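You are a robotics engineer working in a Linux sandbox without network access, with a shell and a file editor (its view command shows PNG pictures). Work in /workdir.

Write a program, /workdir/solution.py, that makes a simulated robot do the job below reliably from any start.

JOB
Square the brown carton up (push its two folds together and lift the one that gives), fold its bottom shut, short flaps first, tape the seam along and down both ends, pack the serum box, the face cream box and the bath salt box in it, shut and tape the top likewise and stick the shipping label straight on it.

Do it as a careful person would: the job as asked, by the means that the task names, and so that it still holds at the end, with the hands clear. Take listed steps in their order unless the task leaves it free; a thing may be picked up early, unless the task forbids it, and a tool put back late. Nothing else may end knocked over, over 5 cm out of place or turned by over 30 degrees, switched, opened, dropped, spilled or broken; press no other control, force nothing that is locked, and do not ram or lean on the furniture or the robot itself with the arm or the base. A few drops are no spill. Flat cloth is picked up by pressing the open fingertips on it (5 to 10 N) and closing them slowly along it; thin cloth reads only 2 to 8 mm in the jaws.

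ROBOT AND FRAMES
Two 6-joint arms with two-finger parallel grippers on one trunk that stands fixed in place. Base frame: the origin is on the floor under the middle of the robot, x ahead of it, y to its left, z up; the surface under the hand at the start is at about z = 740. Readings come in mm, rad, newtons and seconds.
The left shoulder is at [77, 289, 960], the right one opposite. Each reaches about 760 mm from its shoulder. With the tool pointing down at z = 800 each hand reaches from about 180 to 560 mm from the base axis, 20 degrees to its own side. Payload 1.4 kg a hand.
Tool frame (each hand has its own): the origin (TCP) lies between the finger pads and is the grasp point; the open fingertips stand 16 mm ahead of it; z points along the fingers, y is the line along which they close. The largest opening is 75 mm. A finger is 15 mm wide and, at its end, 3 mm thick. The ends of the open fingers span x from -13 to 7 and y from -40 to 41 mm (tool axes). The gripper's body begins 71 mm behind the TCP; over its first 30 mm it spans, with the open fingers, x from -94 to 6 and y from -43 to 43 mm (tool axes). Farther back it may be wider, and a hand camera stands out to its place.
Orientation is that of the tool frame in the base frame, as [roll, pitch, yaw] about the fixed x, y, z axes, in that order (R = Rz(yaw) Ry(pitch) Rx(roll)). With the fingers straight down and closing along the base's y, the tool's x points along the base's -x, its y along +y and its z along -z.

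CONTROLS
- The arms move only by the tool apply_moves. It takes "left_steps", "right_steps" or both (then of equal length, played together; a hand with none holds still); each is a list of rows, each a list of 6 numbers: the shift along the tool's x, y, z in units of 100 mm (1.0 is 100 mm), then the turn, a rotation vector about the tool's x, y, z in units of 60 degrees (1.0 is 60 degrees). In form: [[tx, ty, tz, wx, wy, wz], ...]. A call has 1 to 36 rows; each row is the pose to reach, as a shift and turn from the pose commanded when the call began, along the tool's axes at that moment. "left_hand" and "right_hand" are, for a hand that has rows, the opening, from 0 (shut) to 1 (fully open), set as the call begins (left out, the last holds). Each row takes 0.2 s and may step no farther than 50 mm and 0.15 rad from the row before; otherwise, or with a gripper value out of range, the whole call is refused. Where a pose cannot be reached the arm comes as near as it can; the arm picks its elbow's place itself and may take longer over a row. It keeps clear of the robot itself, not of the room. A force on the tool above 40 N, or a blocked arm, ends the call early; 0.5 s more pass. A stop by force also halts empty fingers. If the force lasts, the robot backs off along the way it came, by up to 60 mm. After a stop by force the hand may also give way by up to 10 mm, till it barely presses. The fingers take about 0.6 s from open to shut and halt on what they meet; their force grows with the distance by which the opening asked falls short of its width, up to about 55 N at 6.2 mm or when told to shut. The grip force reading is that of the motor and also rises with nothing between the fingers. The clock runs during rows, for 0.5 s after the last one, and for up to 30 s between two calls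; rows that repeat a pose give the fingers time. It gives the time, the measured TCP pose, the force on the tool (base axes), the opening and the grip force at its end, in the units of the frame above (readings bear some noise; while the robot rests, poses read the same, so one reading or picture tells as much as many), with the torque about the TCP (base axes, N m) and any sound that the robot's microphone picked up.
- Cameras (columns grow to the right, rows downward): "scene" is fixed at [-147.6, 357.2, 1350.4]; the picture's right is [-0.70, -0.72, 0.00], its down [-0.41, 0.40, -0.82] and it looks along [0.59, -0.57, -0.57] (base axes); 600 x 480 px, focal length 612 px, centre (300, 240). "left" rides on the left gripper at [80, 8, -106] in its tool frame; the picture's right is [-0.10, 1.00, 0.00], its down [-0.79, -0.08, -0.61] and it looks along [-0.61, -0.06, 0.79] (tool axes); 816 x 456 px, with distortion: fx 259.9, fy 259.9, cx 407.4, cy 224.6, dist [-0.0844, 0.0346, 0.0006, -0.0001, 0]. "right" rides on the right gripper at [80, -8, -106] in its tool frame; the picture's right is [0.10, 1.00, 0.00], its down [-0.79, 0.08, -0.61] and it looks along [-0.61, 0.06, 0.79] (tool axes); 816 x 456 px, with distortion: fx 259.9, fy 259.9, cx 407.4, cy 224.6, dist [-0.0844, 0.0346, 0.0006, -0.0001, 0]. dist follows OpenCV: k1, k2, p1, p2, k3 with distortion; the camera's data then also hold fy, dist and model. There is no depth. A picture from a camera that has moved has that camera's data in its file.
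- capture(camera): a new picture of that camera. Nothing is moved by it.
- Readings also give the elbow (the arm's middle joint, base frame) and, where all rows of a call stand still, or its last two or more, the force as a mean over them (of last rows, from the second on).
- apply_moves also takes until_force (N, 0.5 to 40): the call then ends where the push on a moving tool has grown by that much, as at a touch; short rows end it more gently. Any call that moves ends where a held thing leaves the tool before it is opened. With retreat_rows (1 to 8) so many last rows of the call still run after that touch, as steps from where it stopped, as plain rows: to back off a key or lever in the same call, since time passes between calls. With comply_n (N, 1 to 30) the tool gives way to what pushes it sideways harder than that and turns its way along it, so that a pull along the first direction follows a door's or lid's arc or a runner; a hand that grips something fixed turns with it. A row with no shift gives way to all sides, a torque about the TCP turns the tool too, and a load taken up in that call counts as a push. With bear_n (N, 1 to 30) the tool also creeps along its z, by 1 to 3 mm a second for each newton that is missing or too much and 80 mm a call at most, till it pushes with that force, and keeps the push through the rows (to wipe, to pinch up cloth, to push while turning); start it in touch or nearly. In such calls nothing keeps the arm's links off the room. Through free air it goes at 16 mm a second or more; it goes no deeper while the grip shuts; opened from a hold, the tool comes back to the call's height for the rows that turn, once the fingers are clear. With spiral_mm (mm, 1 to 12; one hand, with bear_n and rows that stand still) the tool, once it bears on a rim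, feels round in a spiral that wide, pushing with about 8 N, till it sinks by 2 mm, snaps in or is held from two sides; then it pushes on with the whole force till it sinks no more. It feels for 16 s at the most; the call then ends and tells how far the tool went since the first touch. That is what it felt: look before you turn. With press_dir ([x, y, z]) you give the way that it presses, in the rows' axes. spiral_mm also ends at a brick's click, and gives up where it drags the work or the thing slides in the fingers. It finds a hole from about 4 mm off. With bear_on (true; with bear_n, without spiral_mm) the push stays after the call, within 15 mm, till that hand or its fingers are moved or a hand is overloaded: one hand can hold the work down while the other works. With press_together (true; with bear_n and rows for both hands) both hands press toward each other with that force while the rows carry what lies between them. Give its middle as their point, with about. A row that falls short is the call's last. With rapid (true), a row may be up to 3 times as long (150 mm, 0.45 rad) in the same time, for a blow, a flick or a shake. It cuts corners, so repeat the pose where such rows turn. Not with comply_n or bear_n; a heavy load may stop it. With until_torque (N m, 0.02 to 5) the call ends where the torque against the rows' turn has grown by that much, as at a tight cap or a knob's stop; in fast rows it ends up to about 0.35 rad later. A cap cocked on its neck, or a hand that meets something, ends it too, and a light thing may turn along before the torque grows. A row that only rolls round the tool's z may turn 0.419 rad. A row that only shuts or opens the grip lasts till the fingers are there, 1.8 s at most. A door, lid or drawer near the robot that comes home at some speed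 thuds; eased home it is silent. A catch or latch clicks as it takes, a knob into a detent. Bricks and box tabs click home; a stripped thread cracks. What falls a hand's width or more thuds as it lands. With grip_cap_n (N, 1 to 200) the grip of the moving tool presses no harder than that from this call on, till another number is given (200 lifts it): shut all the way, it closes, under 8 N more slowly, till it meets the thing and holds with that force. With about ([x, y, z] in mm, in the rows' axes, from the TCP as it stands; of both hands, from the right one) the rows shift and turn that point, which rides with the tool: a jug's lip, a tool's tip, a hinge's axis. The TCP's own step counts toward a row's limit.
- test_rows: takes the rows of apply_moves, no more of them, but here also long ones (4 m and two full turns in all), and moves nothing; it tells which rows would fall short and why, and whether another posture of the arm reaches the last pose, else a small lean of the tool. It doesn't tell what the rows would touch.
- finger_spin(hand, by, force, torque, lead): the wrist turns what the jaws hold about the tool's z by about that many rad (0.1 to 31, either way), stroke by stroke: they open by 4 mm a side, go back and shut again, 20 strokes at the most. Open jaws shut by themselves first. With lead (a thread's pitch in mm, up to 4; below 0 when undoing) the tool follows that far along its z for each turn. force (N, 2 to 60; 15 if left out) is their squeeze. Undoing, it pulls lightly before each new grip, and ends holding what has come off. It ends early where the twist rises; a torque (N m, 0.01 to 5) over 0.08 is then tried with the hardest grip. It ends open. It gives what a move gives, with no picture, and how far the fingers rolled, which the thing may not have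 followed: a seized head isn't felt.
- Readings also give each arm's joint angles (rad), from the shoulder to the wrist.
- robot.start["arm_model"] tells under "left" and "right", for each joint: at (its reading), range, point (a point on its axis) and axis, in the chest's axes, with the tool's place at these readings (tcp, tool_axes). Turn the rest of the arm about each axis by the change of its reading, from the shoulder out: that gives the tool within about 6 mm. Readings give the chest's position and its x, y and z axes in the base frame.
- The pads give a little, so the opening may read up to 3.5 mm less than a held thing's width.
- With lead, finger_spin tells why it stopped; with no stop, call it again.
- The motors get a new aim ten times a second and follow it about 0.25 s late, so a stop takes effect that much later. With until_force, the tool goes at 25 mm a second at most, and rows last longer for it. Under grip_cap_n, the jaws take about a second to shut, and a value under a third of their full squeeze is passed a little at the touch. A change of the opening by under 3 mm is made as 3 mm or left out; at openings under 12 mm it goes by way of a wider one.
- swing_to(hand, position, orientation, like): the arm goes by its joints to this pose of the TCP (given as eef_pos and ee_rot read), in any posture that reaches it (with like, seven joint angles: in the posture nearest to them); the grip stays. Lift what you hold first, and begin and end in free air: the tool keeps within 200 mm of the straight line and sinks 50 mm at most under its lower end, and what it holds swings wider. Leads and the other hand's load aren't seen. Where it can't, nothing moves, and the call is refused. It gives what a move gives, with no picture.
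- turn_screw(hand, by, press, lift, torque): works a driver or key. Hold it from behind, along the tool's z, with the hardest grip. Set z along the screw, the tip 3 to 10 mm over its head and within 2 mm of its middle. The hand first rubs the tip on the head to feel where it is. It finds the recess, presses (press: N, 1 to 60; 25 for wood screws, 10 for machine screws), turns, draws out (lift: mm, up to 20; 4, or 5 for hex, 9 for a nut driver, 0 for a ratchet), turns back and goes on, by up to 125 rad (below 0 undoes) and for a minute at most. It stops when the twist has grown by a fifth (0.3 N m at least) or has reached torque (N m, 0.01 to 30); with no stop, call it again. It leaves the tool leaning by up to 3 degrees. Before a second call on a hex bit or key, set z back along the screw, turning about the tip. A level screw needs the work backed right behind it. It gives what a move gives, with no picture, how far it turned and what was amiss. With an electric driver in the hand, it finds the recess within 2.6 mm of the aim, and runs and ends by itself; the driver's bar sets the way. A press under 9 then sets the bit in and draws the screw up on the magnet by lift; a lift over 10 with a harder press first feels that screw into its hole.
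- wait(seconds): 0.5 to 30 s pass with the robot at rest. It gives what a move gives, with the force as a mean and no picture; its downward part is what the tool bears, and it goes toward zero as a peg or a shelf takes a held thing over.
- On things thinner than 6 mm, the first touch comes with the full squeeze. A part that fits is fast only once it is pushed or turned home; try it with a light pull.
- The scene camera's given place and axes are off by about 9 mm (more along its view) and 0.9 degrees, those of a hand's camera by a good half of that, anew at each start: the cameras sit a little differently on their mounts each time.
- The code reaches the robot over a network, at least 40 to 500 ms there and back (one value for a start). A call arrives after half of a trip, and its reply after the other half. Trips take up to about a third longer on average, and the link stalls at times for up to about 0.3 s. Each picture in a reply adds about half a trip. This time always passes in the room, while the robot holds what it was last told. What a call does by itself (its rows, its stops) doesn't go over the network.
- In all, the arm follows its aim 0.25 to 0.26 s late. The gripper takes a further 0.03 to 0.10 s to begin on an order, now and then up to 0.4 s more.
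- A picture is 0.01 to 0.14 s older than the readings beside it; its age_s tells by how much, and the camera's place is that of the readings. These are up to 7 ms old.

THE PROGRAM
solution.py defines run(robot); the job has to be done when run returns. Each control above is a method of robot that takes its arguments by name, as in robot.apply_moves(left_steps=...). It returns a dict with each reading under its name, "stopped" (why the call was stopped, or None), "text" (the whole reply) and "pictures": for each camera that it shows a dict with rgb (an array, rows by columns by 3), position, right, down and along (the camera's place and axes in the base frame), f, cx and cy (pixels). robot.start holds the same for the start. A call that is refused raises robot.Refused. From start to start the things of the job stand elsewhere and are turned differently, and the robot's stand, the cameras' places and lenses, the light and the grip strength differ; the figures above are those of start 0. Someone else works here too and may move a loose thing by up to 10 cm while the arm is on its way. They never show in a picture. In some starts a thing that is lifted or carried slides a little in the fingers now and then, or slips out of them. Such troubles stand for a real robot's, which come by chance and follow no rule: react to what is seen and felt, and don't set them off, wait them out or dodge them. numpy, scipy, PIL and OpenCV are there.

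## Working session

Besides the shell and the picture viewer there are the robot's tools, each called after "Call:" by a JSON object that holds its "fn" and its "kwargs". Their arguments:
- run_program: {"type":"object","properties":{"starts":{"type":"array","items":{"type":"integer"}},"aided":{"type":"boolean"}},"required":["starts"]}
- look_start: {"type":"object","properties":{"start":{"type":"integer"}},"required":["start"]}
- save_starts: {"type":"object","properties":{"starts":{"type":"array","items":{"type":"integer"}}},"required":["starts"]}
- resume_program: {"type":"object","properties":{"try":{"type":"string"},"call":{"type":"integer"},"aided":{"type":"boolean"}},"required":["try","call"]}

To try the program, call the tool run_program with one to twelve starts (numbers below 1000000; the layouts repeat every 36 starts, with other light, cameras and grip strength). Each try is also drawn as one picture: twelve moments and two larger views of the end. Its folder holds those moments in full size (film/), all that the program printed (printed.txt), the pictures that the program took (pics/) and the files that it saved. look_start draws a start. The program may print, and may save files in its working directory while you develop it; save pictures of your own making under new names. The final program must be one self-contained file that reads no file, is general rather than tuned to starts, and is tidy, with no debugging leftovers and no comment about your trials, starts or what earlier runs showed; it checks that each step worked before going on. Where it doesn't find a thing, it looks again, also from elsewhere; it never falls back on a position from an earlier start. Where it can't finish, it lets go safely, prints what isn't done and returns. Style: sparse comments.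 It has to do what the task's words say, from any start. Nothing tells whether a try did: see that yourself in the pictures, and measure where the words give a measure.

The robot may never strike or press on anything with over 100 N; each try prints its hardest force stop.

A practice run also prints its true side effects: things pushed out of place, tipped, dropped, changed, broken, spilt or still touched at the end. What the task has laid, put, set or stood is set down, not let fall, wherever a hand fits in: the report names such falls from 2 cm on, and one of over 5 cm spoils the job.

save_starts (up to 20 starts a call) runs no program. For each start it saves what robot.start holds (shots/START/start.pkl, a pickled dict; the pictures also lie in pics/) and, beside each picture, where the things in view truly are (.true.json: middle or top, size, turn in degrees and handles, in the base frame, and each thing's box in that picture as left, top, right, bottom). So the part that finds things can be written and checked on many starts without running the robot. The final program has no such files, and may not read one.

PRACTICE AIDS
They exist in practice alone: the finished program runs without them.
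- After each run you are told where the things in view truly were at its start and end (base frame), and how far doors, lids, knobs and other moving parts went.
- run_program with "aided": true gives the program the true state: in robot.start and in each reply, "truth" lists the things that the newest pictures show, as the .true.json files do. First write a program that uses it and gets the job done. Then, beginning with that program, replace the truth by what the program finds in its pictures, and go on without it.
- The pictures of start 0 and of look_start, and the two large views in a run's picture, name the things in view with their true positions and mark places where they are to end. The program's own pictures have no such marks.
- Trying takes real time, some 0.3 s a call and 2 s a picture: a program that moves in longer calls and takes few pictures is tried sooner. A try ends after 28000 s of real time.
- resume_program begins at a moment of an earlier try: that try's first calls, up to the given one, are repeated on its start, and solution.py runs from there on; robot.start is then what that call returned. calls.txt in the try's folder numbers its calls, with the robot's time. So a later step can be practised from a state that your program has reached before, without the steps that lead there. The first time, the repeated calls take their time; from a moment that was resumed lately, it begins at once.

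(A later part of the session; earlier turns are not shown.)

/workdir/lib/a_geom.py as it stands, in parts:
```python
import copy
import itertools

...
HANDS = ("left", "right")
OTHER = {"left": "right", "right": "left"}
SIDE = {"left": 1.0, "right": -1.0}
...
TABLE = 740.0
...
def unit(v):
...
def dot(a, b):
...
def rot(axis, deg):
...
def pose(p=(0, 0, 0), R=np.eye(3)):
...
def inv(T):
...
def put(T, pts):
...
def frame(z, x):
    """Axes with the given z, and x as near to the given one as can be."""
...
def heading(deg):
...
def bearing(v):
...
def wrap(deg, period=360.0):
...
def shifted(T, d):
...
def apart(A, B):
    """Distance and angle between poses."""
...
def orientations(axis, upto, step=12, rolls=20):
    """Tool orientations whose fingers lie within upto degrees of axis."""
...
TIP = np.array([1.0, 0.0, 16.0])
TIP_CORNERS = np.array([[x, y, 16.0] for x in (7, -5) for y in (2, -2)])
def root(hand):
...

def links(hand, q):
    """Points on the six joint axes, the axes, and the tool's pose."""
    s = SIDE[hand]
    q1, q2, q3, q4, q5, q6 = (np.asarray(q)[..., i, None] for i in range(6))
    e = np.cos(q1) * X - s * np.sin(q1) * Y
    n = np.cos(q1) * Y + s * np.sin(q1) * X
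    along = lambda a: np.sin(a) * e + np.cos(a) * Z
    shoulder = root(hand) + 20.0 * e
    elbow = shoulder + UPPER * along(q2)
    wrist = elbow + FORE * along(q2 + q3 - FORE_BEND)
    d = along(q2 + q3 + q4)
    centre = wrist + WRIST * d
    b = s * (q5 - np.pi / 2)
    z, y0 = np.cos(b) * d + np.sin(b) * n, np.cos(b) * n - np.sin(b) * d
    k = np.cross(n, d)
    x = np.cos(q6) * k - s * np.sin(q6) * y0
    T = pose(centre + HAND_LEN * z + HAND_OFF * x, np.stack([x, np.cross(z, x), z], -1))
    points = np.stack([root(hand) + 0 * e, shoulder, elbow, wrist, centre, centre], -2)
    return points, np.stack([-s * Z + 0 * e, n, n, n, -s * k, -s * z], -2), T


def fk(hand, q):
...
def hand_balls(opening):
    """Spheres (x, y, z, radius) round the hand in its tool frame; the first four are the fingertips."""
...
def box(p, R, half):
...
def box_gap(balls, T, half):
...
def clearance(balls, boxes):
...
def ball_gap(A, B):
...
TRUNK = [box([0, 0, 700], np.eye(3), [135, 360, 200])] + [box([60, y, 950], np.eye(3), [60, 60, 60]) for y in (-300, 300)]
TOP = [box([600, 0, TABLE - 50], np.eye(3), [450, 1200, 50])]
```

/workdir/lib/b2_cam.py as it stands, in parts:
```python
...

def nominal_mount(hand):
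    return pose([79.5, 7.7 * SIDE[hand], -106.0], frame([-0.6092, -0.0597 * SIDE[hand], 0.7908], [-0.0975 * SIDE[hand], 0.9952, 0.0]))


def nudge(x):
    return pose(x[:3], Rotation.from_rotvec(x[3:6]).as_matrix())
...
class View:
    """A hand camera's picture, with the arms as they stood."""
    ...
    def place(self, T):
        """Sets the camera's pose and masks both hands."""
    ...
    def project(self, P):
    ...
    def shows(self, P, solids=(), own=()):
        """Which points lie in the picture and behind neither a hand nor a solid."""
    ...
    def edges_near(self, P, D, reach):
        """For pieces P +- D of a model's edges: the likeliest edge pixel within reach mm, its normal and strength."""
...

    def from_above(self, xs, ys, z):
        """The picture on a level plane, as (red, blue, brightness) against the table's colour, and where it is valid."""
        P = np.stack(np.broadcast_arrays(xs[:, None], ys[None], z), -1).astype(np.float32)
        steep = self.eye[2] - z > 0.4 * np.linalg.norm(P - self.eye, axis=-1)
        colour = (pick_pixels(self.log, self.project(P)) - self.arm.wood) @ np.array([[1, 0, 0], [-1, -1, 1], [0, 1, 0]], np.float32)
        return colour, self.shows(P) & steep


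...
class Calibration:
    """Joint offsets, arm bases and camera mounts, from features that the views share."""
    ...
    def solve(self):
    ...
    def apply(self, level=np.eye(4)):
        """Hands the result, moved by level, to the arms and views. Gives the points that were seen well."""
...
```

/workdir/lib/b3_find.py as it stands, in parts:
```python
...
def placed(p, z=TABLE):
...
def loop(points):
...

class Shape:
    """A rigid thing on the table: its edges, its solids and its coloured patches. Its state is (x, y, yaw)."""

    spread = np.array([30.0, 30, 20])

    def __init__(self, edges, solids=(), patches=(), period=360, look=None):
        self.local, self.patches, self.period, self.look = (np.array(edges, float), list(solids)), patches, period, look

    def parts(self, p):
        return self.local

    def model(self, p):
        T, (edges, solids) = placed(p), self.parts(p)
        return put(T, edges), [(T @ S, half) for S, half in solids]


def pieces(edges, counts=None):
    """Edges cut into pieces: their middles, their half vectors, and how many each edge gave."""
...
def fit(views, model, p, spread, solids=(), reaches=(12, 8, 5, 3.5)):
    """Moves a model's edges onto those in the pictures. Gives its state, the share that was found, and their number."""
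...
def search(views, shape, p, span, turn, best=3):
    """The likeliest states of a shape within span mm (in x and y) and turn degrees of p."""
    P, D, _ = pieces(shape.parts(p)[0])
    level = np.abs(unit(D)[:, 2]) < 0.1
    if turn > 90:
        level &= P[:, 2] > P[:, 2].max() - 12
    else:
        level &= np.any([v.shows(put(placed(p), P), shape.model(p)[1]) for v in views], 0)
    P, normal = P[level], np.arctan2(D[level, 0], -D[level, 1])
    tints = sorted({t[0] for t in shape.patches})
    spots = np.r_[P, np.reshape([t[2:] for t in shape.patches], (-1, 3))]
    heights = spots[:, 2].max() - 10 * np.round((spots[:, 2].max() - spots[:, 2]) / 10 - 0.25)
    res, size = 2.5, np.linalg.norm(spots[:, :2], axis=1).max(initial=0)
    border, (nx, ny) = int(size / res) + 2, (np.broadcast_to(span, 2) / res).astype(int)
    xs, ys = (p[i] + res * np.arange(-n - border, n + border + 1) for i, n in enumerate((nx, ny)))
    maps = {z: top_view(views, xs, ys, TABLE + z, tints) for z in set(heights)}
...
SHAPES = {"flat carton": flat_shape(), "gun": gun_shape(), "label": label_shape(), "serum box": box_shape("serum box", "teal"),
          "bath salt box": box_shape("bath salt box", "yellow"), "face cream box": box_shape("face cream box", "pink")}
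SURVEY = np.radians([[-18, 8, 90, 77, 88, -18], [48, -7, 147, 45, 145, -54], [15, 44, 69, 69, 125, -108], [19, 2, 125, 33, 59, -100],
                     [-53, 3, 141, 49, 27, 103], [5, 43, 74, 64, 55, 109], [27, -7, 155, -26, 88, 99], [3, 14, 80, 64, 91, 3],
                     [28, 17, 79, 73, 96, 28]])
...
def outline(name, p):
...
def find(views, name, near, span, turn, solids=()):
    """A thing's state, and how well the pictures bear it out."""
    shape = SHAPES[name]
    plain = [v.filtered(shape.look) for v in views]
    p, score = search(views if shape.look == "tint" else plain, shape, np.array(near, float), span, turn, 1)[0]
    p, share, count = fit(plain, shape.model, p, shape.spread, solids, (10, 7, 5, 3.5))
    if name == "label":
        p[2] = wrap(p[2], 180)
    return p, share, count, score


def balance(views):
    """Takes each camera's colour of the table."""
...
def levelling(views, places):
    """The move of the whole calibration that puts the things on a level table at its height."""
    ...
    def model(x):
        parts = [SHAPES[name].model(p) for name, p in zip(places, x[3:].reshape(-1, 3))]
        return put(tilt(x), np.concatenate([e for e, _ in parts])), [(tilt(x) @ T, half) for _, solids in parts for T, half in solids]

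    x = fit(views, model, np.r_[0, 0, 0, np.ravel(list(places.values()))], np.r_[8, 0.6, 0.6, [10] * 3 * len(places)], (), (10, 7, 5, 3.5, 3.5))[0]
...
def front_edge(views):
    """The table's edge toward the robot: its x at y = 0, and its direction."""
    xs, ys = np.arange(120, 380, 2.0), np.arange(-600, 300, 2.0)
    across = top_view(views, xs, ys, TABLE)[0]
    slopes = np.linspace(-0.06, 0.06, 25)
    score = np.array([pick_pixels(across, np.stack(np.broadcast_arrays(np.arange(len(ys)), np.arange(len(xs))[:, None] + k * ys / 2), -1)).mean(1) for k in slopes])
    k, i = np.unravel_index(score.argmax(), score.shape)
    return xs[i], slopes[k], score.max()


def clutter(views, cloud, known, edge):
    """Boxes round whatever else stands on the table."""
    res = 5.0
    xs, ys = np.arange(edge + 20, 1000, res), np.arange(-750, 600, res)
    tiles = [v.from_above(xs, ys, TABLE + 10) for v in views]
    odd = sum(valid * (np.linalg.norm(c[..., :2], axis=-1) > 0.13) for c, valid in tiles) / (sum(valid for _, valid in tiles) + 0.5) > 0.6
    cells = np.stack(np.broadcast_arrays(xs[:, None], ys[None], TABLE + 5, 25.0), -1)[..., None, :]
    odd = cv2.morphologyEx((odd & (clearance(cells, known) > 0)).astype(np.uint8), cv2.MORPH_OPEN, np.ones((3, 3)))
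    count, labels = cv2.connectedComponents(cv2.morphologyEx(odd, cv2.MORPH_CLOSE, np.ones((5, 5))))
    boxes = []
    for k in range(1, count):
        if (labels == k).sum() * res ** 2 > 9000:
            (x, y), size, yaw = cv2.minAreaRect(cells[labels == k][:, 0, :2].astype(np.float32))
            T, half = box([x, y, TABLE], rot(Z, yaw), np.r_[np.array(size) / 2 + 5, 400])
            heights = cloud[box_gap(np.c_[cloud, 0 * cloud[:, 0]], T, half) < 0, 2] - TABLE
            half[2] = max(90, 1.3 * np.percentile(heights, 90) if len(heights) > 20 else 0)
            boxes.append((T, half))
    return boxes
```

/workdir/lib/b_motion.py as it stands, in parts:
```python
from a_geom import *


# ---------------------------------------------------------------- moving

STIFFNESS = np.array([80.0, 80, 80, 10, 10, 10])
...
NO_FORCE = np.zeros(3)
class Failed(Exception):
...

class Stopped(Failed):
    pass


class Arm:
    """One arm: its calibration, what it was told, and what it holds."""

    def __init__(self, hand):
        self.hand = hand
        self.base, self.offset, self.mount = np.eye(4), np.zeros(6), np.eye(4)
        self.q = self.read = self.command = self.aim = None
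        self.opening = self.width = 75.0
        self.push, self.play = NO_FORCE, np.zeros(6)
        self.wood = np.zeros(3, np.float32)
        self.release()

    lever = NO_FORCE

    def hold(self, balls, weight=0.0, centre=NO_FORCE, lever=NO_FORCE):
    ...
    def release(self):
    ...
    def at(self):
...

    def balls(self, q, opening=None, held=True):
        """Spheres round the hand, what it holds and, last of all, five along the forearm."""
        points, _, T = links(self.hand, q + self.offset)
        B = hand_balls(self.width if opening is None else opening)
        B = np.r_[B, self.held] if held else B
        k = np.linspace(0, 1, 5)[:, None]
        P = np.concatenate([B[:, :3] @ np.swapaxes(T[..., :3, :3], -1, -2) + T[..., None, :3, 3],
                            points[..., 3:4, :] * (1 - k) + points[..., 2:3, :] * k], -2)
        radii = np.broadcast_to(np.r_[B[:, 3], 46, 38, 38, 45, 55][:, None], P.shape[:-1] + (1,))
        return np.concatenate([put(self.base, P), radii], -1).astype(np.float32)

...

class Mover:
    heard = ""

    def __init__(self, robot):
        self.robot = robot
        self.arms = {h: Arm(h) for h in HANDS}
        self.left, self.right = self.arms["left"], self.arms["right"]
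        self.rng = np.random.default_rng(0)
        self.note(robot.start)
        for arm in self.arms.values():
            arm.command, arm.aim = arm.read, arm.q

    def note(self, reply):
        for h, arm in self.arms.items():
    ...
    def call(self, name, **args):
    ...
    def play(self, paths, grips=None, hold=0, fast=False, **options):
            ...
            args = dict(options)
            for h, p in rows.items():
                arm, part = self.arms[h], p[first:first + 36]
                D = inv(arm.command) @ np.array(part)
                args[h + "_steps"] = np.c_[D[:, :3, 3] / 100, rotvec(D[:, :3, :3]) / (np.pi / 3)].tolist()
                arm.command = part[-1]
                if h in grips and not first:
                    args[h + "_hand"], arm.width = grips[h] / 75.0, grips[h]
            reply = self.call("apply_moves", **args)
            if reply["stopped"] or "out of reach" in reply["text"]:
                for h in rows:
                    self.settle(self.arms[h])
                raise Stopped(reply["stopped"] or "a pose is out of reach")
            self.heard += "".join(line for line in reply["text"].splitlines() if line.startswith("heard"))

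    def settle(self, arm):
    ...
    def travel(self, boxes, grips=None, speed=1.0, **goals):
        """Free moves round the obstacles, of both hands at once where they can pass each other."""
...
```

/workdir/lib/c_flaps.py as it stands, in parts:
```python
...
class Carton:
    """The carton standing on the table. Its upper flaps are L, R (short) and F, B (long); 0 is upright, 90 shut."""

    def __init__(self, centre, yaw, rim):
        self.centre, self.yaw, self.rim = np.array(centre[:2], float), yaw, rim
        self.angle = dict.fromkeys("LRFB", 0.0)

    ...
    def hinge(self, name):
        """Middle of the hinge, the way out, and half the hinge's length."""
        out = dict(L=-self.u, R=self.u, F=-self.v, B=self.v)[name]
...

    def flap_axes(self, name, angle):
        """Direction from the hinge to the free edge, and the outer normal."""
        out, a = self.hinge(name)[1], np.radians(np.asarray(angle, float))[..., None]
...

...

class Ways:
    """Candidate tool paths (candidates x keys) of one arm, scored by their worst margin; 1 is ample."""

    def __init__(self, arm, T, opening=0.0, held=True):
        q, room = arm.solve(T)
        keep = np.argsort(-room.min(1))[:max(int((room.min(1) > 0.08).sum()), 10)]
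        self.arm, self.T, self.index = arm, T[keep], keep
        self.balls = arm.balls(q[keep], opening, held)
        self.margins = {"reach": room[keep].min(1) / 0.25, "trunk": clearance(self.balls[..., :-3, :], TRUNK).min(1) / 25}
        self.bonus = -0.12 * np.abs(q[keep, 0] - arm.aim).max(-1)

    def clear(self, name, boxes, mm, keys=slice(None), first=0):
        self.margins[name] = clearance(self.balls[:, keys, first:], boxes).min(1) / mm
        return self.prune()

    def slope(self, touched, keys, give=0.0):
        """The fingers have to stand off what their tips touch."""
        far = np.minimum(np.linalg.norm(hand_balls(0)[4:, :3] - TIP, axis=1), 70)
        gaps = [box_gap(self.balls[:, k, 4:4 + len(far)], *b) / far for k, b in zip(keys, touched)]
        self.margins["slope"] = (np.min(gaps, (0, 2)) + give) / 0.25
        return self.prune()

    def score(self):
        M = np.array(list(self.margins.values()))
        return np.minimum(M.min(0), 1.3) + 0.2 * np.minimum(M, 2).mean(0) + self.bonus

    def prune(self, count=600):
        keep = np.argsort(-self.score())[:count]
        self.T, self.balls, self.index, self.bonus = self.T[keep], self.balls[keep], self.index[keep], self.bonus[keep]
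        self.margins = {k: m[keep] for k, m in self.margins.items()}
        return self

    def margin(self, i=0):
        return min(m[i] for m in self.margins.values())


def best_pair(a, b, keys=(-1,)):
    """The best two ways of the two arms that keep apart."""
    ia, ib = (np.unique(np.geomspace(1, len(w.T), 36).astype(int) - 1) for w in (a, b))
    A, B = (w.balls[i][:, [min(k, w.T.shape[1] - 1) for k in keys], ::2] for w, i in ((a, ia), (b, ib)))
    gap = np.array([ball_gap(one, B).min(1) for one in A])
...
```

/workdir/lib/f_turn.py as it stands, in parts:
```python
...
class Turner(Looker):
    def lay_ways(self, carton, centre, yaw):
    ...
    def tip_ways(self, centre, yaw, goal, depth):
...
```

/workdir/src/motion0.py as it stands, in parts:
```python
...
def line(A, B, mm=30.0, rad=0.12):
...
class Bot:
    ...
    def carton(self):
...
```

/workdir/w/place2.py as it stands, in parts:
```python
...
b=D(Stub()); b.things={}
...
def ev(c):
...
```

```bash
cd /workdir; cat > w/place5.py <<'E'
exec(open('/workdir/w/place2.py').read().split('for rim in')[0])
import f_turn; f_turn.DEBUG=False
t=time.time()
print('tip_up margin')
for yaw in (-100,-85,-70,-55):
    print('yaw',yaw)
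    for x in (380,420,460,500,540):
        print('  x',x,' '.join('%4.1f'%b.tip_ways(np.array([x,y]),yaw,Carton((440,-190),-52,917),126).margin() for y in (-340,-300,-260,-220,-180,-140,-100,-60)))
print(time.time()-t)
print('lay_over margin')
for yaw in (-90,-78,-65,-52):
    print('yaw',yaw)
    for x in (420,460,500,540):
        print('  x',x,' '.join('%4.1f'%min(w.margin() for w in b.lay_ways(Carton((435,-200),-52,917),np.array([x,y]),yaw)[0].values()) for y in (-300,-260,-220,-180,-140,-100)))
print(time.time()-t)
E
cat > w/place6.py <<'E'
exec(open('/workdir/w/place2.py').read().split('for rim in')[0])
for rim in (843,917):
  for yaw in (-62,-52,-42):
    print('rim',rim,'yaw',yaw,' short/long/gun/hold/beside')
    for x in (380,410,440,470):
        print('  x',x,'  '.join('%4.1f/%3.1f/%3.1f/%3.1f/%3.1f'%ev(Carton([x,y],yaw,rim)) for y in (-280,-250,-220,-190)))
E
python w/place6.py > /tmp/p6.txt 2>&1 & python w/place5.py; wait; cat /tmp/p6.txt
```

```text
tip_up margin
yaw -100
  x 380 -1.6 -0.1  0.3  0.5  0.4  0.4  0.4  0.4
  x 420 -0.2  0.2  1.3  1.0  1.1  1.0  1.0  0.5
  x 460  1.3  1.3  1.3  1.3  1.0  1.0  1.0  1.0
  x 500  1.5  1.3  1.3  1.3  1.3  1.0  1.0  1.0
  x 540  1.5  1.4  1.3  1.3  1.3  1.3  1.0  1.0
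yaw -85
  x 380 -1.8 -1.9 -1.5 -0.3  0.1  0.0  0.2  0.2
  x 420 -1.1 -0.7 -0.6  0.2  0.8  0.8  0.8  0.8
  x 460 -0.5  0.7  1.0  1.2  1.3  1.3  1.3  1.3
  x 500  0.2  1.1  1.5  1.5  1.4  1.3  1.3  1.3
  x 540  1.0  1.3  1.5  1.5  1.5  1.4  1.3  1.3
yaw -70
  x 380 -0.6 -1.8 -1.8 -1.7 -1.2 -0.3 -0.0  0.2
  x 420 -0.1 -0.3 -0.6 -0.6 -0.0  0.4  0.7  0.7
  x 460  0.1  0.1 -0.4 -0.1  0.9  0.9  1.1  1.0
  x 500  0.6  0.1  0.1  0.2  1.3  1.5  1.5  1.5
  x 540  0.7  0.6  0.5  1.0  1.4  1.5  1.5  1.5
yaw -55
  x 380  0.3 -0.0 -0.9 -1.2 -1.2 -0.8 -0.3 -0.0
  x 420  0.7  0.3  0.3 -0.1 -0.1 -0.3  0.4  0.7
  x 460  0.7  0.7  0.6  0.1  0.1 -0.1  0.8  1.0
  x 500  0.7  0.7  0.7  0.6  0.5  0.3  1.0  1.4
  x 540  0.7  0.7  0.7  0.6  0.6  0.8  1.2  1.5
0.7221348285675049
lay_over margin
yaw -90
  x 420  1.2  1.2  1.2  1.2  1.1  1.1
  x 460  1.2  1.2  1.2  1.2  1.2  1.3
  x 500  1.3  1.1  1.1  1.2  1.3  1.3
  x 540  1.1  1.1  1.2  1.1  1.2  1.3
yaw -78
  x 420  1.2  1.2  1.3  1.3  1.3  1.1
  x 460  1.2  1.2  1.3  1.3  1.3  1.2
  x 500  1.2  1.2  1.2  1.3  1.3  1.2
  x 540  1.2  1.2  1.2  1.2  1.2  1.2
yaw -65
  x 420  0.9  1.2  1.2  1.2  1.2  1.2
  x 460  0.9  1.0  1.2  1.2  1.2  1.2
  x 500  0.9  1.0  1.4  1.2  1.2  1.2
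  x 540  0.9  0.9  1.3  1.3  1.3  1.2
yaw -52
  x 420  0.4  0.7  0.8  1.0  1.1  1.3
  x 460  0.4  0.8  0.8  0.8  1.1  1.3
  x 500  0.3  0.3  0.8  0.8  1.2  1.3
  x 540  0.3  0.3  0.8  0.8  0.8  1.0
34.32122993469238
rim 843 yaw -62  short/long/gun/hold/beside
  x 380  1.5/1.5/0.1/1.9/1.0   1.5/1.4/0.1/1.6/0.9   1.5/1.6/0.1/1.6/0.7   1.5/1.4/0.1/1.6/0.6
  x 410  1.8/1.4/0.7/1.9/0.5   1.8/1.4/1.3/1.9/0.5   1.8/1.6/1.3/1.6/0.4   1.8/1.4/1.3/1.6/0.3
  x 440  1.4/1.2/1.1/1.9/0.3   1.7/1.3/1.5/1.9/0.1   1.8/1.4/1.7/1.9/0.0   1.8/1.4/1.7/1.6/-0.0
  x 470  0.1/0.8/1.4/1.9/-0.4   1.4/1.1/1.7/1.4/-0.1   1.5/1.3/2.1/1.9/-0.3   1.6/1.4/2.3/1.9/-0.3
rim 843 yaw -52  short/long/gun/hold/beside
  x 380  1.2/1.6/-0.6/1.9/1.1   1.3/1.6/-0.6/1.6/1.1   1.4/1.4/-0.6/1.6/1.1   1.5/1.5/-0.6/1.6/1.1
  x 410  1.4/1.4/-0.5/1.9/1.1   1.4/1.6/0.2/1.9/1.1   1.5/1.6/0.6/1.6/1.1   1.6/1.4/0.6/1.6/1.1
  x 440  1.1/1.4/-0.4/1.9/0.8   1.4/1.4/0.4/1.9/1.1   1.5/1.6/1.1/1.9/1.1   1.6/1.4/1.5/1.6/1.1
  x 470  0.6/1.4/-0.0/1.9/0.8   1.5/1.4/0.9/1.7/0.8   1.4/1.4/1.3/1.9/0.8   1.5/1.4/1.6/1.6/0.8
rim 843 yaw -42  short/long/gun/hold/beside
  x 380  1.0/1.4/-2.0/1.9/1.0   1.3/1.8/-1.1/1.9/1.0   1.4/1.5/-1.1/1.6/1.0   1.4/1.5/-1.1/1.6/1.1
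  x 410  1.2/1.3/-2.0/1.5/1.1   1.4/1.7/-1.1/1.9/1.1   1.5/1.8/-0.4/1.6/1.0   1.6/1.5/0.1/1.6/1.0
  x 440  0.9/1.3/-1.9/1.9/1.1   1.5/1.5/-1.1/1.9/1.1   1.0/1.7/-0.3/1.9/1.1   1.1/1.7/0.6/1.6/1.0
  x 470  0.1/1.5/-1.7/1.9/1.0   1.0/1.5/-1.0/1.9/1.0   1.0/1.5/-0.0/1.9/1.1   1.2/1.8/0.9/1.4/1.1
rim 917 yaw -62  short/long/gun/hold/beside
  x 380  1.5/1.4/1.7/1.9/0.5   1.6/1.4/1.8/1.9/0.8   1.1/1.6/1.7/1.9/0.4   1.2/1.4/1.7/1.6/0.3
  x 410  0.9/1.4/1.8/1.9/0.2   1.4/1.4/2.1/1.7/0.3   1.5/1.4/2.1/1.9/0.4   1.5/1.4/2.0/1.9/0.1
  x 440  0.3/0.9/1.9/1.9/-0.2   1.2/1.2/2.3/1.9/0.1   1.3/1.2/2.4/1.9/-0.1   1.3/1.4/2.3/1.9/-0.2
  x 470 -1.8/0.6/2.0/1.0/-0.4   0.6/0.9/2.4/1.9/-0.5   1.0/1.0/2.8/1.9/-0.3   1.0/1.1/2.6/1.9/-0.2
rim 917 yaw -52  short/long/gun/hold/beside
  x 380  1.4/1.4/0.9/1.9/1.1   1.3/1.6/1.4/1.9/1.1   1.4/1.4/1.7/1.9/1.1   1.4/1.4/1.7/1.6/1.1
  x 410  0.9/1.6/1.0/1.9/0.8   1.3/1.4/1.4/1.6/1.1   1.2/1.4/1.8/1.9/1.1   1.4/1.4/2.1/1.4/1.1
  x 440  0.5/1.4/1.1/1.9/0.8   1.0/1.6/1.4/1.9/0.8   1.0/1.4/1.8/1.9/0.8   1.0/1.4/2.2/1.9/1.1
  x 470 -0.6/1.4/1.2/0.9/0.1   0.6/1.4/1.6/1.9/0.7   0.8/1.4/1.9/1.9/0.8   0.8/1.4/2.4/1.9/0.8
rim 917 yaw -42  short/long/gun/hold/beside
  x 380  0.9/1.4/-0.5/1.9/1.1   1.3/1.6/0.4/1.9/1.1   1.3/1.7/1.1/1.9/1.0   1.2/1.8/1.4/1.6/1.0
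  x 410  0.7/1.3/0.5/1.9/1.1   1.0/1.5/0.7/1.9/1.1   1.0/1.7/1.0/1.9/1.1   1.0/1.7/1.4/1.9/1.0
  x 440  0.1/1.5/0.5/1.7/1.0   0.9/1.5/0.8/1.9/1.1   0.9/1.5/1.0/1.9/1.1   1.0/1.8/1.4/1.9/1.1
  x 470 -0.7/1.4/0.6/0.8/0.5  -0.2/1.5/0.8/1.9/1.0  -0.0/1.5/1.1/1.9/1.0   0.0/1.5/1.5/1.9/1.1
```

```bash
cd /workdir; mkdir -p old && cp -r lib old/lib_1340 && python - <<'E'
import re
# ---- b_motion: exceptions, Ways
s=open('lib/b_motion.py').read()
s=s.replace('''class Stopped(Failed):
    pass
''','''class Stopped(Failed):
    pass


class Moved(Failed):
    pass
''')
s=s.replace('''        self.wood = np.zeros(3, np.float32)
        self.release()

    lever = NO_FORCE
''','''        self.wood = np.zeros(3, np.float32)
        self.release()
''')
s=s.replace("self.base, self.offset, self.mount = np.eye(4), np.zeros(6), np.eye(4)","self.base, self.offset, self.mount = np.eye(4), np.zeros(6), nominal_mount(hand)")
s=s.replace('''class Mover:
    heard = ""

    def __init__(self, robot):
        self.robot = robot
''','''class Ways:
    """Candidate tool paths (candidates x keys) of one arm, scored by their worst margin; 1 is ample."""

    def __init__(self, arm, T, opening=0.0, count=600):
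        q, room = arm.solve(T)
        keep = np.argsort(-room.min(1))[:max(int((room.min(1) > 0.08).sum()), 10)]
        self.arm, self.T, self.index, self.count = arm, T[keep], keep, count
        self.balls = arm.balls(q[keep], opening)
        self.margins = {"reach": room[keep].min(1) / 0.25, "trunk": clearance(self.balls[..., :-3, :], TRUNK).min(1) / 25}
        self.bonus = -0.12 * np.abs(q[keep, 0] - arm.aim).max(-1)

    def clear(self, name, boxes, mm, keys=slice(None), first=0):
        self.margins[name] = clearance(self.balls[:, keys, first:], boxes).min(1) / mm
        return self.prune()

    def slope(self, touched, keys, give=0.0):
        """The fingers have to stand off what their tips touch."""
        far = np.minimum(np.linalg.norm(hand_balls(0)[4:, :3] - TIP, axis=1), 70)
        gaps = [box_gap(self.balls[:, k, 4:4 + len(far)], *b) / far for k, b in zip(keys, touched)]
        self.margins["slope"] = (np.min(gaps, (0, 2)) + give) / 0.25
        return self.prune()

    def score(self):
        M = np.array(list(self.margins.values()))
        return np.minimum(M.min(0), 1.3) + 0.2 * np.minimum(M, 2).mean(0) + self.bonus

    def prune(self, count=None):
        keep = np.argsort(-self.score())[:count or self.count]
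        self.T, self.balls, self.index, self.bonus = self.T[keep], self.balls[keep], self.index[keep], self.bonus[keep]
        self.margins = {k: m[keep] for k, m in self.margins.items()}
        return self

    def margin(self, i=0):
        return np.min([m[i] for m in self.margins.values()], 0)

    def by_group(self, groups, size):
        """The best margin in each group of size candidates."""
        best = np.full(groups, -9.0)
        np.maximum.at(best, self.index // size, self.margin(slice(None)))
        return best

    def best(self):
        trace('way', self.arm.hand, self)  #D
        if self.margin() < 0:
            raise Failed("the hand cannot get there")
        return list(self.T[0])


def best_pair(a, b, keys=(-1,)):
    """The best two ways of the two arms that keep apart."""
    ia, ib = (np.unique(np.geomspace(1, len(w.T), 36).astype(int) - 1) for w in (a, b))
    A, B = (w.balls[i][:, [min(k, w.T.shape[1] - 1) for k in keys], ::2] for w, i in ((a, ia), (b, ib)))
    gap = np.array([ball_gap(one, B).min(1) for one in A])
    sa, sb = a.score()[ia][:, None], b.score()[ib][None]
    i, j = np.unravel_index(np.argmax(np.minimum(np.minimum(sa, sb), (gap - 15) / 22) + 0.3 * (sa + sb)), gap.shape)
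    trace('pair', round(float(gap[i, j])), (a, ia[i]), (b, ib[j]))  #D
    if min(a.margin(ia[i]), b.margin(ib[j]), gap[i, j]) < 0:
        raise Failed("the hands cannot get there")
    return a.T[ia[i]], b.T[ib[j]]


POINTING = orientations(-Z, 96)


def fingertip_paths(points, normals, turns=None, facing=0.15):
    """Poses of shut fingers whose tips touch a surface at the points, in all orientations that face it."""
    R = POINTING[:, None] if turns is None else (turns[:, None] @ POINTING[None, :, None]).reshape(-1, len(points), 3, 3)
    R = np.broadcast_to(R, (len(R), len(points), 3, 3))
    R = R[(dot(R[..., 2], normals) < -facing).all(1)]
    return touching(points, normals, R)


def touching(points, normals, R):
    tips = TIP_CORNERS @ np.swapaxes(R, -1, -2)
    middle = tips.mean(-2)
    sunk = dot(tips, normals[..., None, :]).min(-1) - dot(middle, normals)
    return pose(points - middle - sunk[..., None] * normals, R)


def resting_pose(hand):
    return pose([300, 380 * SIDE[hand], 980], frame([0.2, 0, -1], -X))


class Mover:
    def __init__(self, robot):
        self.robot, self.heard = robot, ""
''')
s=s.replace('''    def balls(self, q, opening=None, held=True):''','''    def balls(self, q, opening=None):''').replace('''        B = hand_balls(self.width if opening is None else opening)
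        B = np.r_[B, self.held] if held else B
''','''        B = np.r_[hand_balls(self.width if opening is None else opening), self.held]
''')
s=s.replace('''            reply = self.call("apply_moves", **args)
            if reply["stopped"]''','''            reply = self.call("apply_moves", **args)
            self.heard += "".join(line for line in reply["text"].splitlines() if line.startswith("heard"))
            if reply["stopped"]''').replace('''                raise Stopped(reply["stopped"] or "a pose is out of reach")
            self.heard += "".join(line for line in reply["text"].splitlines() if line.startswith("heard"))
''','''                raise Stopped(reply["stopped"] or "a pose is out of reach")
''')
s=s.replace('''from a_geom import *
''','''from a_geom import *
def trace(*a):  #D
    f = lambda w, i=0: w.arm.hand[0] + ':' + ','.join(f'{k[:4]}{m[i]:.1f}' for k, m in w.margins.items())  #D
    print('   ', *[f(x) if isinstance(x, Ways) else f(*x) if isinstance(x, tuple) and isinstance(x[0], Ways) else np.round(x, 1).tolist() if isinstance(x, (np.ndarray, float, np.floating)) else x for x in a], flush=True)  #D
''',1)
open('lib/b_motion.py','w').write(s)
g=open('lib/a_geom.py').read()
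g=g.replace('''def links(hand, q):''','''def nominal_mount(hand):
    return pose([79.5, 7.7 * SIDE[hand], -106.0], frame([-0.6092, -0.0597 * SIDE[hand], 0.7908], [-0.0975 * SIDE[hand], 0.9952, 0.0]))


def links(hand, q):''')
open('lib/a_geom.py','w').write(g)
c=open('lib/b2_cam.py').read()
c=re.sub(r'def nominal_mount.*?\n\n\n','',c,1,re.S)
c=c.replace('''    def from_above(self, xs, ys, z):''','''    def from_above(self, xs, ys, z, solids=()):''').replace("return colour, self.shows(P) & steep","return colour, self.shows(P, solids) & steep")
open('lib/b2_cam.py','w').write(c)
f=open('lib/b3_find.py').read()
f=f.replace('''        self.local, self.patches, self.period, self.look = (np.array(edges, float), list(solids)), patches, period, look

    def parts(self, p):
        return self.local

    def model(self, p):
        T, (edges, solids) = placed(p), self.parts(p)
        return put(T, edges), [(T @ S, half) for S, half in solids]
''','''        self.edges, self.solids, self.patches, self.period, self.look = np.array(edges, float), solids, patches, period, look

    def model(self, p):
        return carried(placed(p), self.edges, self.solids)
''')
f=f.replace('''class Shape:''','''def carried(T, edges, solids):
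    return put(T, edges), [(T @ S, half) for S, half in solids]


class Shape:''')
f=f.replace("    P, D, _ = pieces(shape.parts(p)[0])\n","    edges, solids = shape.model(p)\n    P, D, _ = pieces(put(inv(placed(p)), edges))\n").replace("v.shows(put(placed(p), P), shape.model(p)[1])","v.shows(put(placed(p), P), solids)")
f=f.replace('''    level = np.abs(unit(D)[:, 2]) < 0.1
    if turn > 90:''','''    level = np.abs(unit(D)[:, 2]) < 0.1
    if isinstance(shape, Shape):''')
f=f.replace('''        parts = [SHAPES[name].model(p) for name, p in zip(places, x[3:].reshape(-1, 3))]
        return put(tilt(x), np.concatenate([e for e, _ in parts])), [(tilt(x) @ T, half) for _, solids in parts for T, half in solids]
''','''        edges, solids = zip(*(SHAPES[name].model(p) for name, p in zip(places, x[3:].reshape(-1, 3))))
        return carried(tilt(x), np.concatenate(edges), itertools.chain(*solids))
''')
f=f.replace("tiles = [v.from_above(xs, ys, TABLE + 10) for v in views]","tiles = [v.from_above(xs, ys, TABLE + 10, [(T, half * [1.1, 1.1, 2.2]) for T, half in known]) for v in views]").replace("(sum(valid for _, valid in tiles) + 0.5) > 0.6","(sum(valid for _, valid in tiles) + 1) > 0.55")
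open('lib/b3_find.py','w').write(f)
E
python w/showcl.py 0 3 4 22 23 32
```

```text
<stdin>:139: DeprecationWarning: 'count' is passed as positional argument
```

View /workdir/w/a.png

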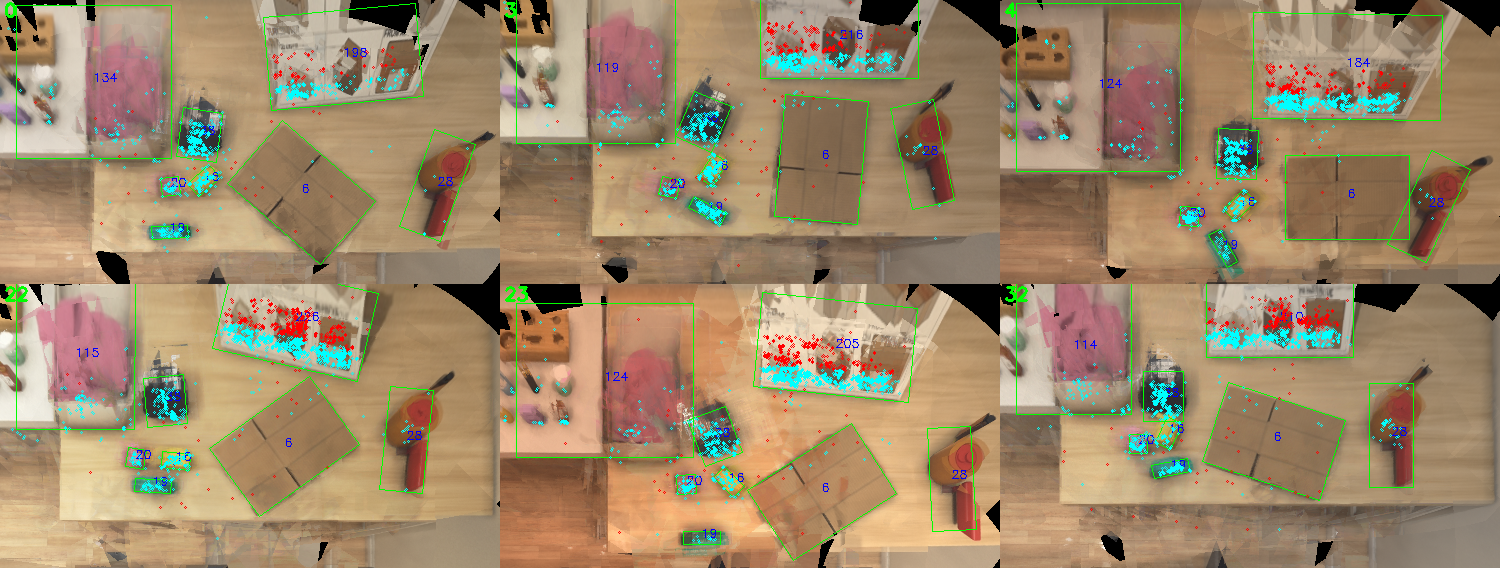

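```bash
cd /workdir; rm lib/e_look.py; cat > lib/b4_carton.py <<'E'
from b3_find import *


# ---------------------------------------------------------------- the carton

ON_FLAPS, ON_BOTTOM = TABLE + 177, TABLE + 103


class Carton:
    """The carton standing on the table. Its upper flaps are L, R (short) and F, B (long); 0 is upright, 90 shut."""

    period, patches = 180, ()
    spread = np.array([20.0, 20, 10, 3, 8, 8, 8, 8])

    def __init__(self, place, rim, **angles):
        self.rim, self.state = rim, np.r_[place[:3], 0.0, [angles.get(k, 0.0) for k in "LRFB"]]

    @property
    def state(self):
        return np.r_[self.centre, self.yaw, self.shear, [self.angle[k] for k in "LRFB"]]

    @state.setter
    def state(self, p):
        self.centre, self.yaw, self.shear, self.angle = np.array(p[:2], float), p[2], p[3], dict(zip("LRFB", p[4:]))
        self.u, self.v, self.across = heading(self.yaw), heading(self.yaw + 90), heading(self.yaw + 90 - self.shear)

    def point(self, u, v, up=0.0):
        return np.r_[self.centre, self.rim + up] + u * self.u + v * self.v

    def hinge(self, name):
        """Middle of the hinge, the way out, and half the hinge's length."""
        sign = 1 if name in "RB" else -1
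        if name in "LR":
            return self.point(111.7 * sign, 0, -4), sign * heading(self.yaw - self.shear), 73
        return self.point(0, 0) + 76.7 * sign * self.across, sign * self.v, 110

    def flap_axes(self, name, angle):
        """Direction from the hinge to the free edge, and the outer normal."""
        out, a = self.hinge(name)[1], np.radians(np.asarray(angle, float))[..., None]
        return np.cos(a) * Z - np.sin(a) * out, np.cos(a) * out + np.sin(a) * Z

    def flap(self, name, angle=None):
        at, _, half = self.hinge(name)
        d, n = self.flap_axes(name, self.angle[name] if angle is None else angle)
        return box(at + 37.5 * d, frame(n, d), [37.5, half, 2])

    def wall(self, name):
        at, out, half = self.hinge(name)
        height = (at[2] - TABLE) / 2
        return box(at - height * Z, frame(out, Z), [height, half + 2, 2])

    def parts(self, but=""):
        return [self.wall(k) for k in "LRFB"] + [self.flap(k) for k in "LRFB" if k not in but]

    def bulk(self):
        top = self.rim + 75 * max(np.cos(np.radians(min(self.angle[k], 90))) for k in "LRFB")
        return [box(np.r_[self.centre, (top + TABLE) / 2], rot(Z, self.yaw), [113.5, 78.5, (top - TABLE) / 2])] + \
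            [self.flap(k) for k in "LRFB" if self.angle[k] < -4]

    def middle(self):
        return self.point(0, 0)

    def model(self, p):
        c, edges = Carton(p, self.rim), []
        c.state = p
        for k in "FB" if min(self.angle["F"], self.angle["B"]) > 75 else "LRFB":
            at, out, half = c.hinge(k)
            d, n = c.flap_axes(k, c.angle[k])
            a, b = (at + 0.5 * n + s * (half - 2) * np.cross(Z, out) for s in (-1, 1))
            edges += [[a + 76 * d, b + 76 * d], [a + 6 * d, a + 76 * d], [b + 6 * d, b + 76 * d]]
            if self.angle[k] > 25:
                edges.append([a + out, b + out])
        feet = np.array([c.point(0, 0, TABLE + 1 - c.rim) + 113 * a * c.u + 78 * b * c.across for a, b in ((1, 1), (1, -1), (-1, -1), (-1, 1))])
        return np.r_[edges, loop(feet), np.stack([feet, feet + (c.rim - TABLE - 4) * Z], 1)], c.parts()


class Lying(Carton):
    """The carton on its wall F, with its upper flaps toward the robot. Its centre is that of this wall."""

    def bulk(self):
        depth = self.rim - TABLE - 50.5
        lean = 78 * np.sin(np.radians(self.shear))
        return [box(np.r_[self.centre, TABLE + 79] + (depth - 126) / 2 * self.v + lean * self.u, rot(Z, self.yaw),
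                    [113.5 + abs(lean), (depth + 126) / 2, 79])]

    def middle(self):
        return np.r_[self.centre, TABLE + 100] - 40 * self.v

    def model(self, p):
        laid = pose(78.5 * heading(90 - p[3])[[0, 2, 1]], rot(X, 90)) @ pose([0, 0, 50.5 - self.rim])
        return carried(placed(p) @ laid, *super().model(np.r_[0, 0, 0, p[3:]]))


def support(views, edges, solids, others):
    """How much the pictures speak for a model's edges."""
    P, D, _ = pieces(edges)
    total = 0.0
    for v in views:
        seen = v.shows(P, others, solids)
        if seen.any():
            at, normal, worth = v.edges_near(P[seen], D[seen], 5)
            miss = dot(v.project(P[seen]) - at, normal) * np.linalg.norm(P[seen] - v.eye, axis=1) / v.K[0, 0]
            total += (np.minimum(worth / 0.4, 1) * np.exp(-0.5 * (miss / 2.5) ** 2) - 0.3).sum()
    return total


def follow(views, carton, span, turn, others=()):
    """The carton's state near its last one, the share of its edges that was found, and their number."""
    last = carton.state
    starts = [last] + [p for p, _ in search(views, carton, last, span, turn)]
    p = max((fit(views, carton.model, p, carton.spread, others, (12, 8, 5)) for p in starts), key=lambda f: f[1])[0]
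    for e, reach in zip(np.eye(8)[3:], (12, 32, 32, 32, 32)):
        steps = np.linspace(-reach, reach, 17)
        p = p + e * max(steps, key=lambda d: support(views, *carton.model(p + d * e), others) - 0.06 * abs(d))
    return fit(views, carton.model, p, carton.spread, others, (7, 5, 3.5))
E
cat > lib/b5_look.py <<'E'
from b4_carton import *


# ---------------------------------------------------------------- looking

GAZE = unit([-0.3, 0.0, 0.95])
UNSEEN = [box([600, 0, TABLE], np.eye(3), [430, 1200, 100]), box([900, 0, 900], np.eye(3), [280, 1200, 200])]


def is_sure(name, share, count, score):
    return count > 8 and share > 0.33 and score > (0.27 if name == "flat carton" else 0.6)


class Finder(Mover):
    def __init__(self, robot):
        super().__init__(robot)
        self.places, self.clutter, self.carton, self.edge = {}, [], None, 150.0

    def things(self, *but):
        return self.clutter + [outline(name, p) for name, p in self.places.items() if name not in but]

    def room(self, *but):
        return TOP + self.things(*but)

    def around(self, *but):
        return self.room(*but) + (self.carton.bulk() if self.carton else [])

    def reach(self, hand, T, opening=None):
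        """One hand goes to T while the other makes way."""
        self.travel(self.around(), {} if opening is None else {hand: opening}, **{hand: T, OTHER[hand]: resting_pose(OTHER[hand])})

    def look(self, *hands):
        return [View(self.call("capture", camera=h)["pictures"][h], self.arms[h], self.arms[OTHER[h]]) for h in hands]

    def survey(self):
        """Looks the table over with both hands, calibrates the arms on these pictures and finds the things."""
        views = [View(self.robot.start["pictures"][h], self.arms[h], self.arms[OTHER[h]]) for h in HANDS]
        for q in SURVEY:
            self.travel(UNSEEN, **{h: fk(h, q) for h in HANDS})
            views += self.look(*HANDS)
        calibration = Calibration(views)
        calibration.solve()
        calibration.apply()
        balance(views)
        found = {name: find(views, name, [450, -150, 0], (260, 560), 180) for name in SHAPES}
        cloud = calibration.apply(levelling(views, {name: f[0] for name, f in found.items() if name != "label" and f[1] > 0.25}))
        found = {name: find(views, name, f[0], 15, 5) for name, f in found.items()}
        self.places = {name: f[0] for name, f in found.items()}
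        self.edge = front_edge(views)
        self.clutter = clutter(views, cloud, self.things(), self.edge)
        self.surveyed(found, views)  #D
        for name, (_, *marks) in found.items():
            if not is_sure(name, *marks):
                self.locate(name)

    def viewpoint(self, hand, target, far, other, slant, swing):
        side = unit(heading(bearing(root(hand) - target) + swing * SIDE[hand]) + slant * Z)
        R = POINTING[dot(POINTING @ GAZE, -side) > 0.8]
        scales = np.array([0.8, 1.0, 1.25])
        T = np.concatenate([pose(target - R @ (k * far * GAZE + nominal_mount(hand)[:3, 3]), R) for k in scales])
        w = Ways(self.arms[hand], T[:, None], self.arms[hand].width)
        w.bonus += 2.5 * dot(w.T[:, 0, :3, :3] @ GAZE, -side) - 0.5 * np.abs(w.T[:, 0, 2, 1]) - np.abs(np.log(scales))[w.index // len(R)]
        w.margins["other"] = ball_gap(w.balls[:, 0], other) / 45
        return w.clear("room", self.around(), 35).best()[0]

    def sight(self, target, far, hands=HANDS, slant=1.2, swing=0.0):
        """Pictures of a point, taken from above."""
        goals = {h: resting_pose(h) for h in HANDS}
        for h in hands:
            other = self.arms[OTHER[h]]
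            goals[h] = self.viewpoint(h, target, far, other.balls(other.solve(goals[other.hand])[0]), slant, swing)
        self.travel(self.around(), **goals)
        return self.look(*hands)

    def spot(self, name, views, span, turn=180):
        """Whether the pictures show a thing near its last place; if so, its place is renewed."""
        p, *marks = find(views, name, self.places[name], span, turn, self.carton.bulk() if self.carton else ())
        p, marks = self.spotted(name, views, span, turn, p, marks)  #D
        if is_sure(name, *marks):
            self.places[name] = p
        return is_sure(name, *marks)

    def locate(self, name):
        target = np.r_[self.places[name][:2], TABLE + 20]
        near = min(HANDS, key=lambda h: np.linalg.norm(target - root(h)))
        hands = HANDS if abs(target[1]) < 300 else [near]
        for span, slant, swing in ((130, 1.8, 0), (200, 2.5, 50), (400, 1.0, -40)):
            if self.spot(name, self.sight(target, 330, hands, slant, swing), span):
                return self.places[name]
        raise Failed(f"the {name} is not to be seen")

    def approach(self, name, go, hands, slack=12.0):
        """Goes to a thing and makes sure that it still lies there."""
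        last = self.places[name]
        go()
        if not self.spot(name, self.look(*hands), 25, 14):
            self.locate(name)
            go()
        p = self.places[name]
        if np.linalg.norm(p[:2] - last[:2]) + 1.5 * abs(wrap(p[2] - last[2], SHAPES[name].period)) > slack:
            raise Moved(f"the {name} has moved")

    def track(self):
        """Renews the carton's state."""
        c = self.carton
        for span, turn, slant, swing in ((50, 14, 1.2, 0), (140, 45, 1.6, 30), (200, 90, 0.9, -20)):
            views = self.sight(c.middle(), 340, HANDS, slant, swing)
            p, share, count = follow(views, c, span, turn, self.things())
            p, share, count = self.tracked(views, span, turn, p, share, count)  #D
            if share > 0.33 and count > 30:
                c.state = p
                return
        raise Failed("the carton is not to be seen")

    def approach_carton(self, go, hands):
        """Goes to the carton and makes sure that it still stands there."""
        c, last = self.carton, self.carton.state
        moved = lambda p: np.linalg.norm(p[:2] - last[:2]) + 2 * abs(p[2] - last[2]) > 12
        go()
        views = self.look(*hands)
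        p, share, count = fit(views, c.model, last, c.spread, self.things(), (8, 5, 3.5))
        p, share, count = self.confirmed(views, p, share, count)  #D
        if count > 12 and (share < 0.25 or moved(p)):
            self.track()
            if moved(c.state):
                raise Moved("the carton has moved")
            go()

    def withdraw(self):
        """Takes the empty hands back from whatever they touch."""
        free = [arm for arm in self.arms.values() if not len(arm.held)]
        for back in (0, 45):
            with contextlib.suppress(Stopped):
                goals = {arm.hand: arm.at @ pose([0, 0, -back]) for arm in free}
                goals = {h: shifted(T, 0.4 * back * Z) for h, T in goals.items() if self.arms[h].solve(shifted(T, 0.4 * back * Z))[1] > 0.02}
                grips = {arm.hand: min(arm.opening + 14, 75) for arm in free if not back}
                if goals or grips:
                    self.go(mm=15, rows=3, grips=grips, options=dict(grip_cap_n=200), **goals)

    def persist(self, act, review, done=None, tries=4):
        """Repeats act, and after it review, until done (or until act runs through)."""
        for _ in range(tries):
            if done and done():
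                return
            try:
                act()
                if not done:
                    return
            except Moved as why:
                trace('MOVED', str(why))  #D
                continue
            except Failed as why:
                trace('RETRY', str(why))  #D
                self.withdraw()
            review()
        if not (done and done()):
            raise Failed("it did not work in several tries")
E
python - <<'E'
f=open('/workdir/lib/b3_find.py').read()
f=f.replace('''    """The table's edge toward the robot: its x at y = 0, and its direction."""''','''    """The x of the table's edge toward the robot."""''').replace('''    k, i = np.unravel_index(score.argmax(), score.shape)
    return xs[i], slopes[k], score.max()''','''    return xs[score.max(0).argmax()]''')
f=f.replace('''    p, score = search(views if shape.look == "tint" else plain, shape, np.array(near, float), span, turn, 1)[0]
    p, share, count = fit(plain, shape.model, p, shape.spread, solids, (10, 7, 5, 3.5))
''','''    p, score = search(plain, shape, np.array(near, float), span, turn, 1)[0]
    p, share, count = max((fit(plain, shape.model, p + [0, 0, d], shape.spread, solids, (10, 7, 5, 3.5)) for d in (0, -4, 4)), key=lambda f: f[1])
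''') if 0 else f.replace('''    p, share, count = fit(plain, shape.model, p, shape.spread, solids, (10, 7, 5, 3.5))
''','''    p, share, count = max((fit(plain, shape.model, p + d * Z, shape.spread, solids, (10, 7, 5, 3.5)) for d in (0, -4, 4)), key=lambda f: f[1])
''')
open('/workdir/lib/b3_find.py','w').write(f)
g=open('/workdir/lib/a_geom.py').read().replace('import copy\n','import contextlib\nimport copy\n')
open('/workdir/lib/a_geom.py','w').write(g)
E
```

```text
(no output)
```

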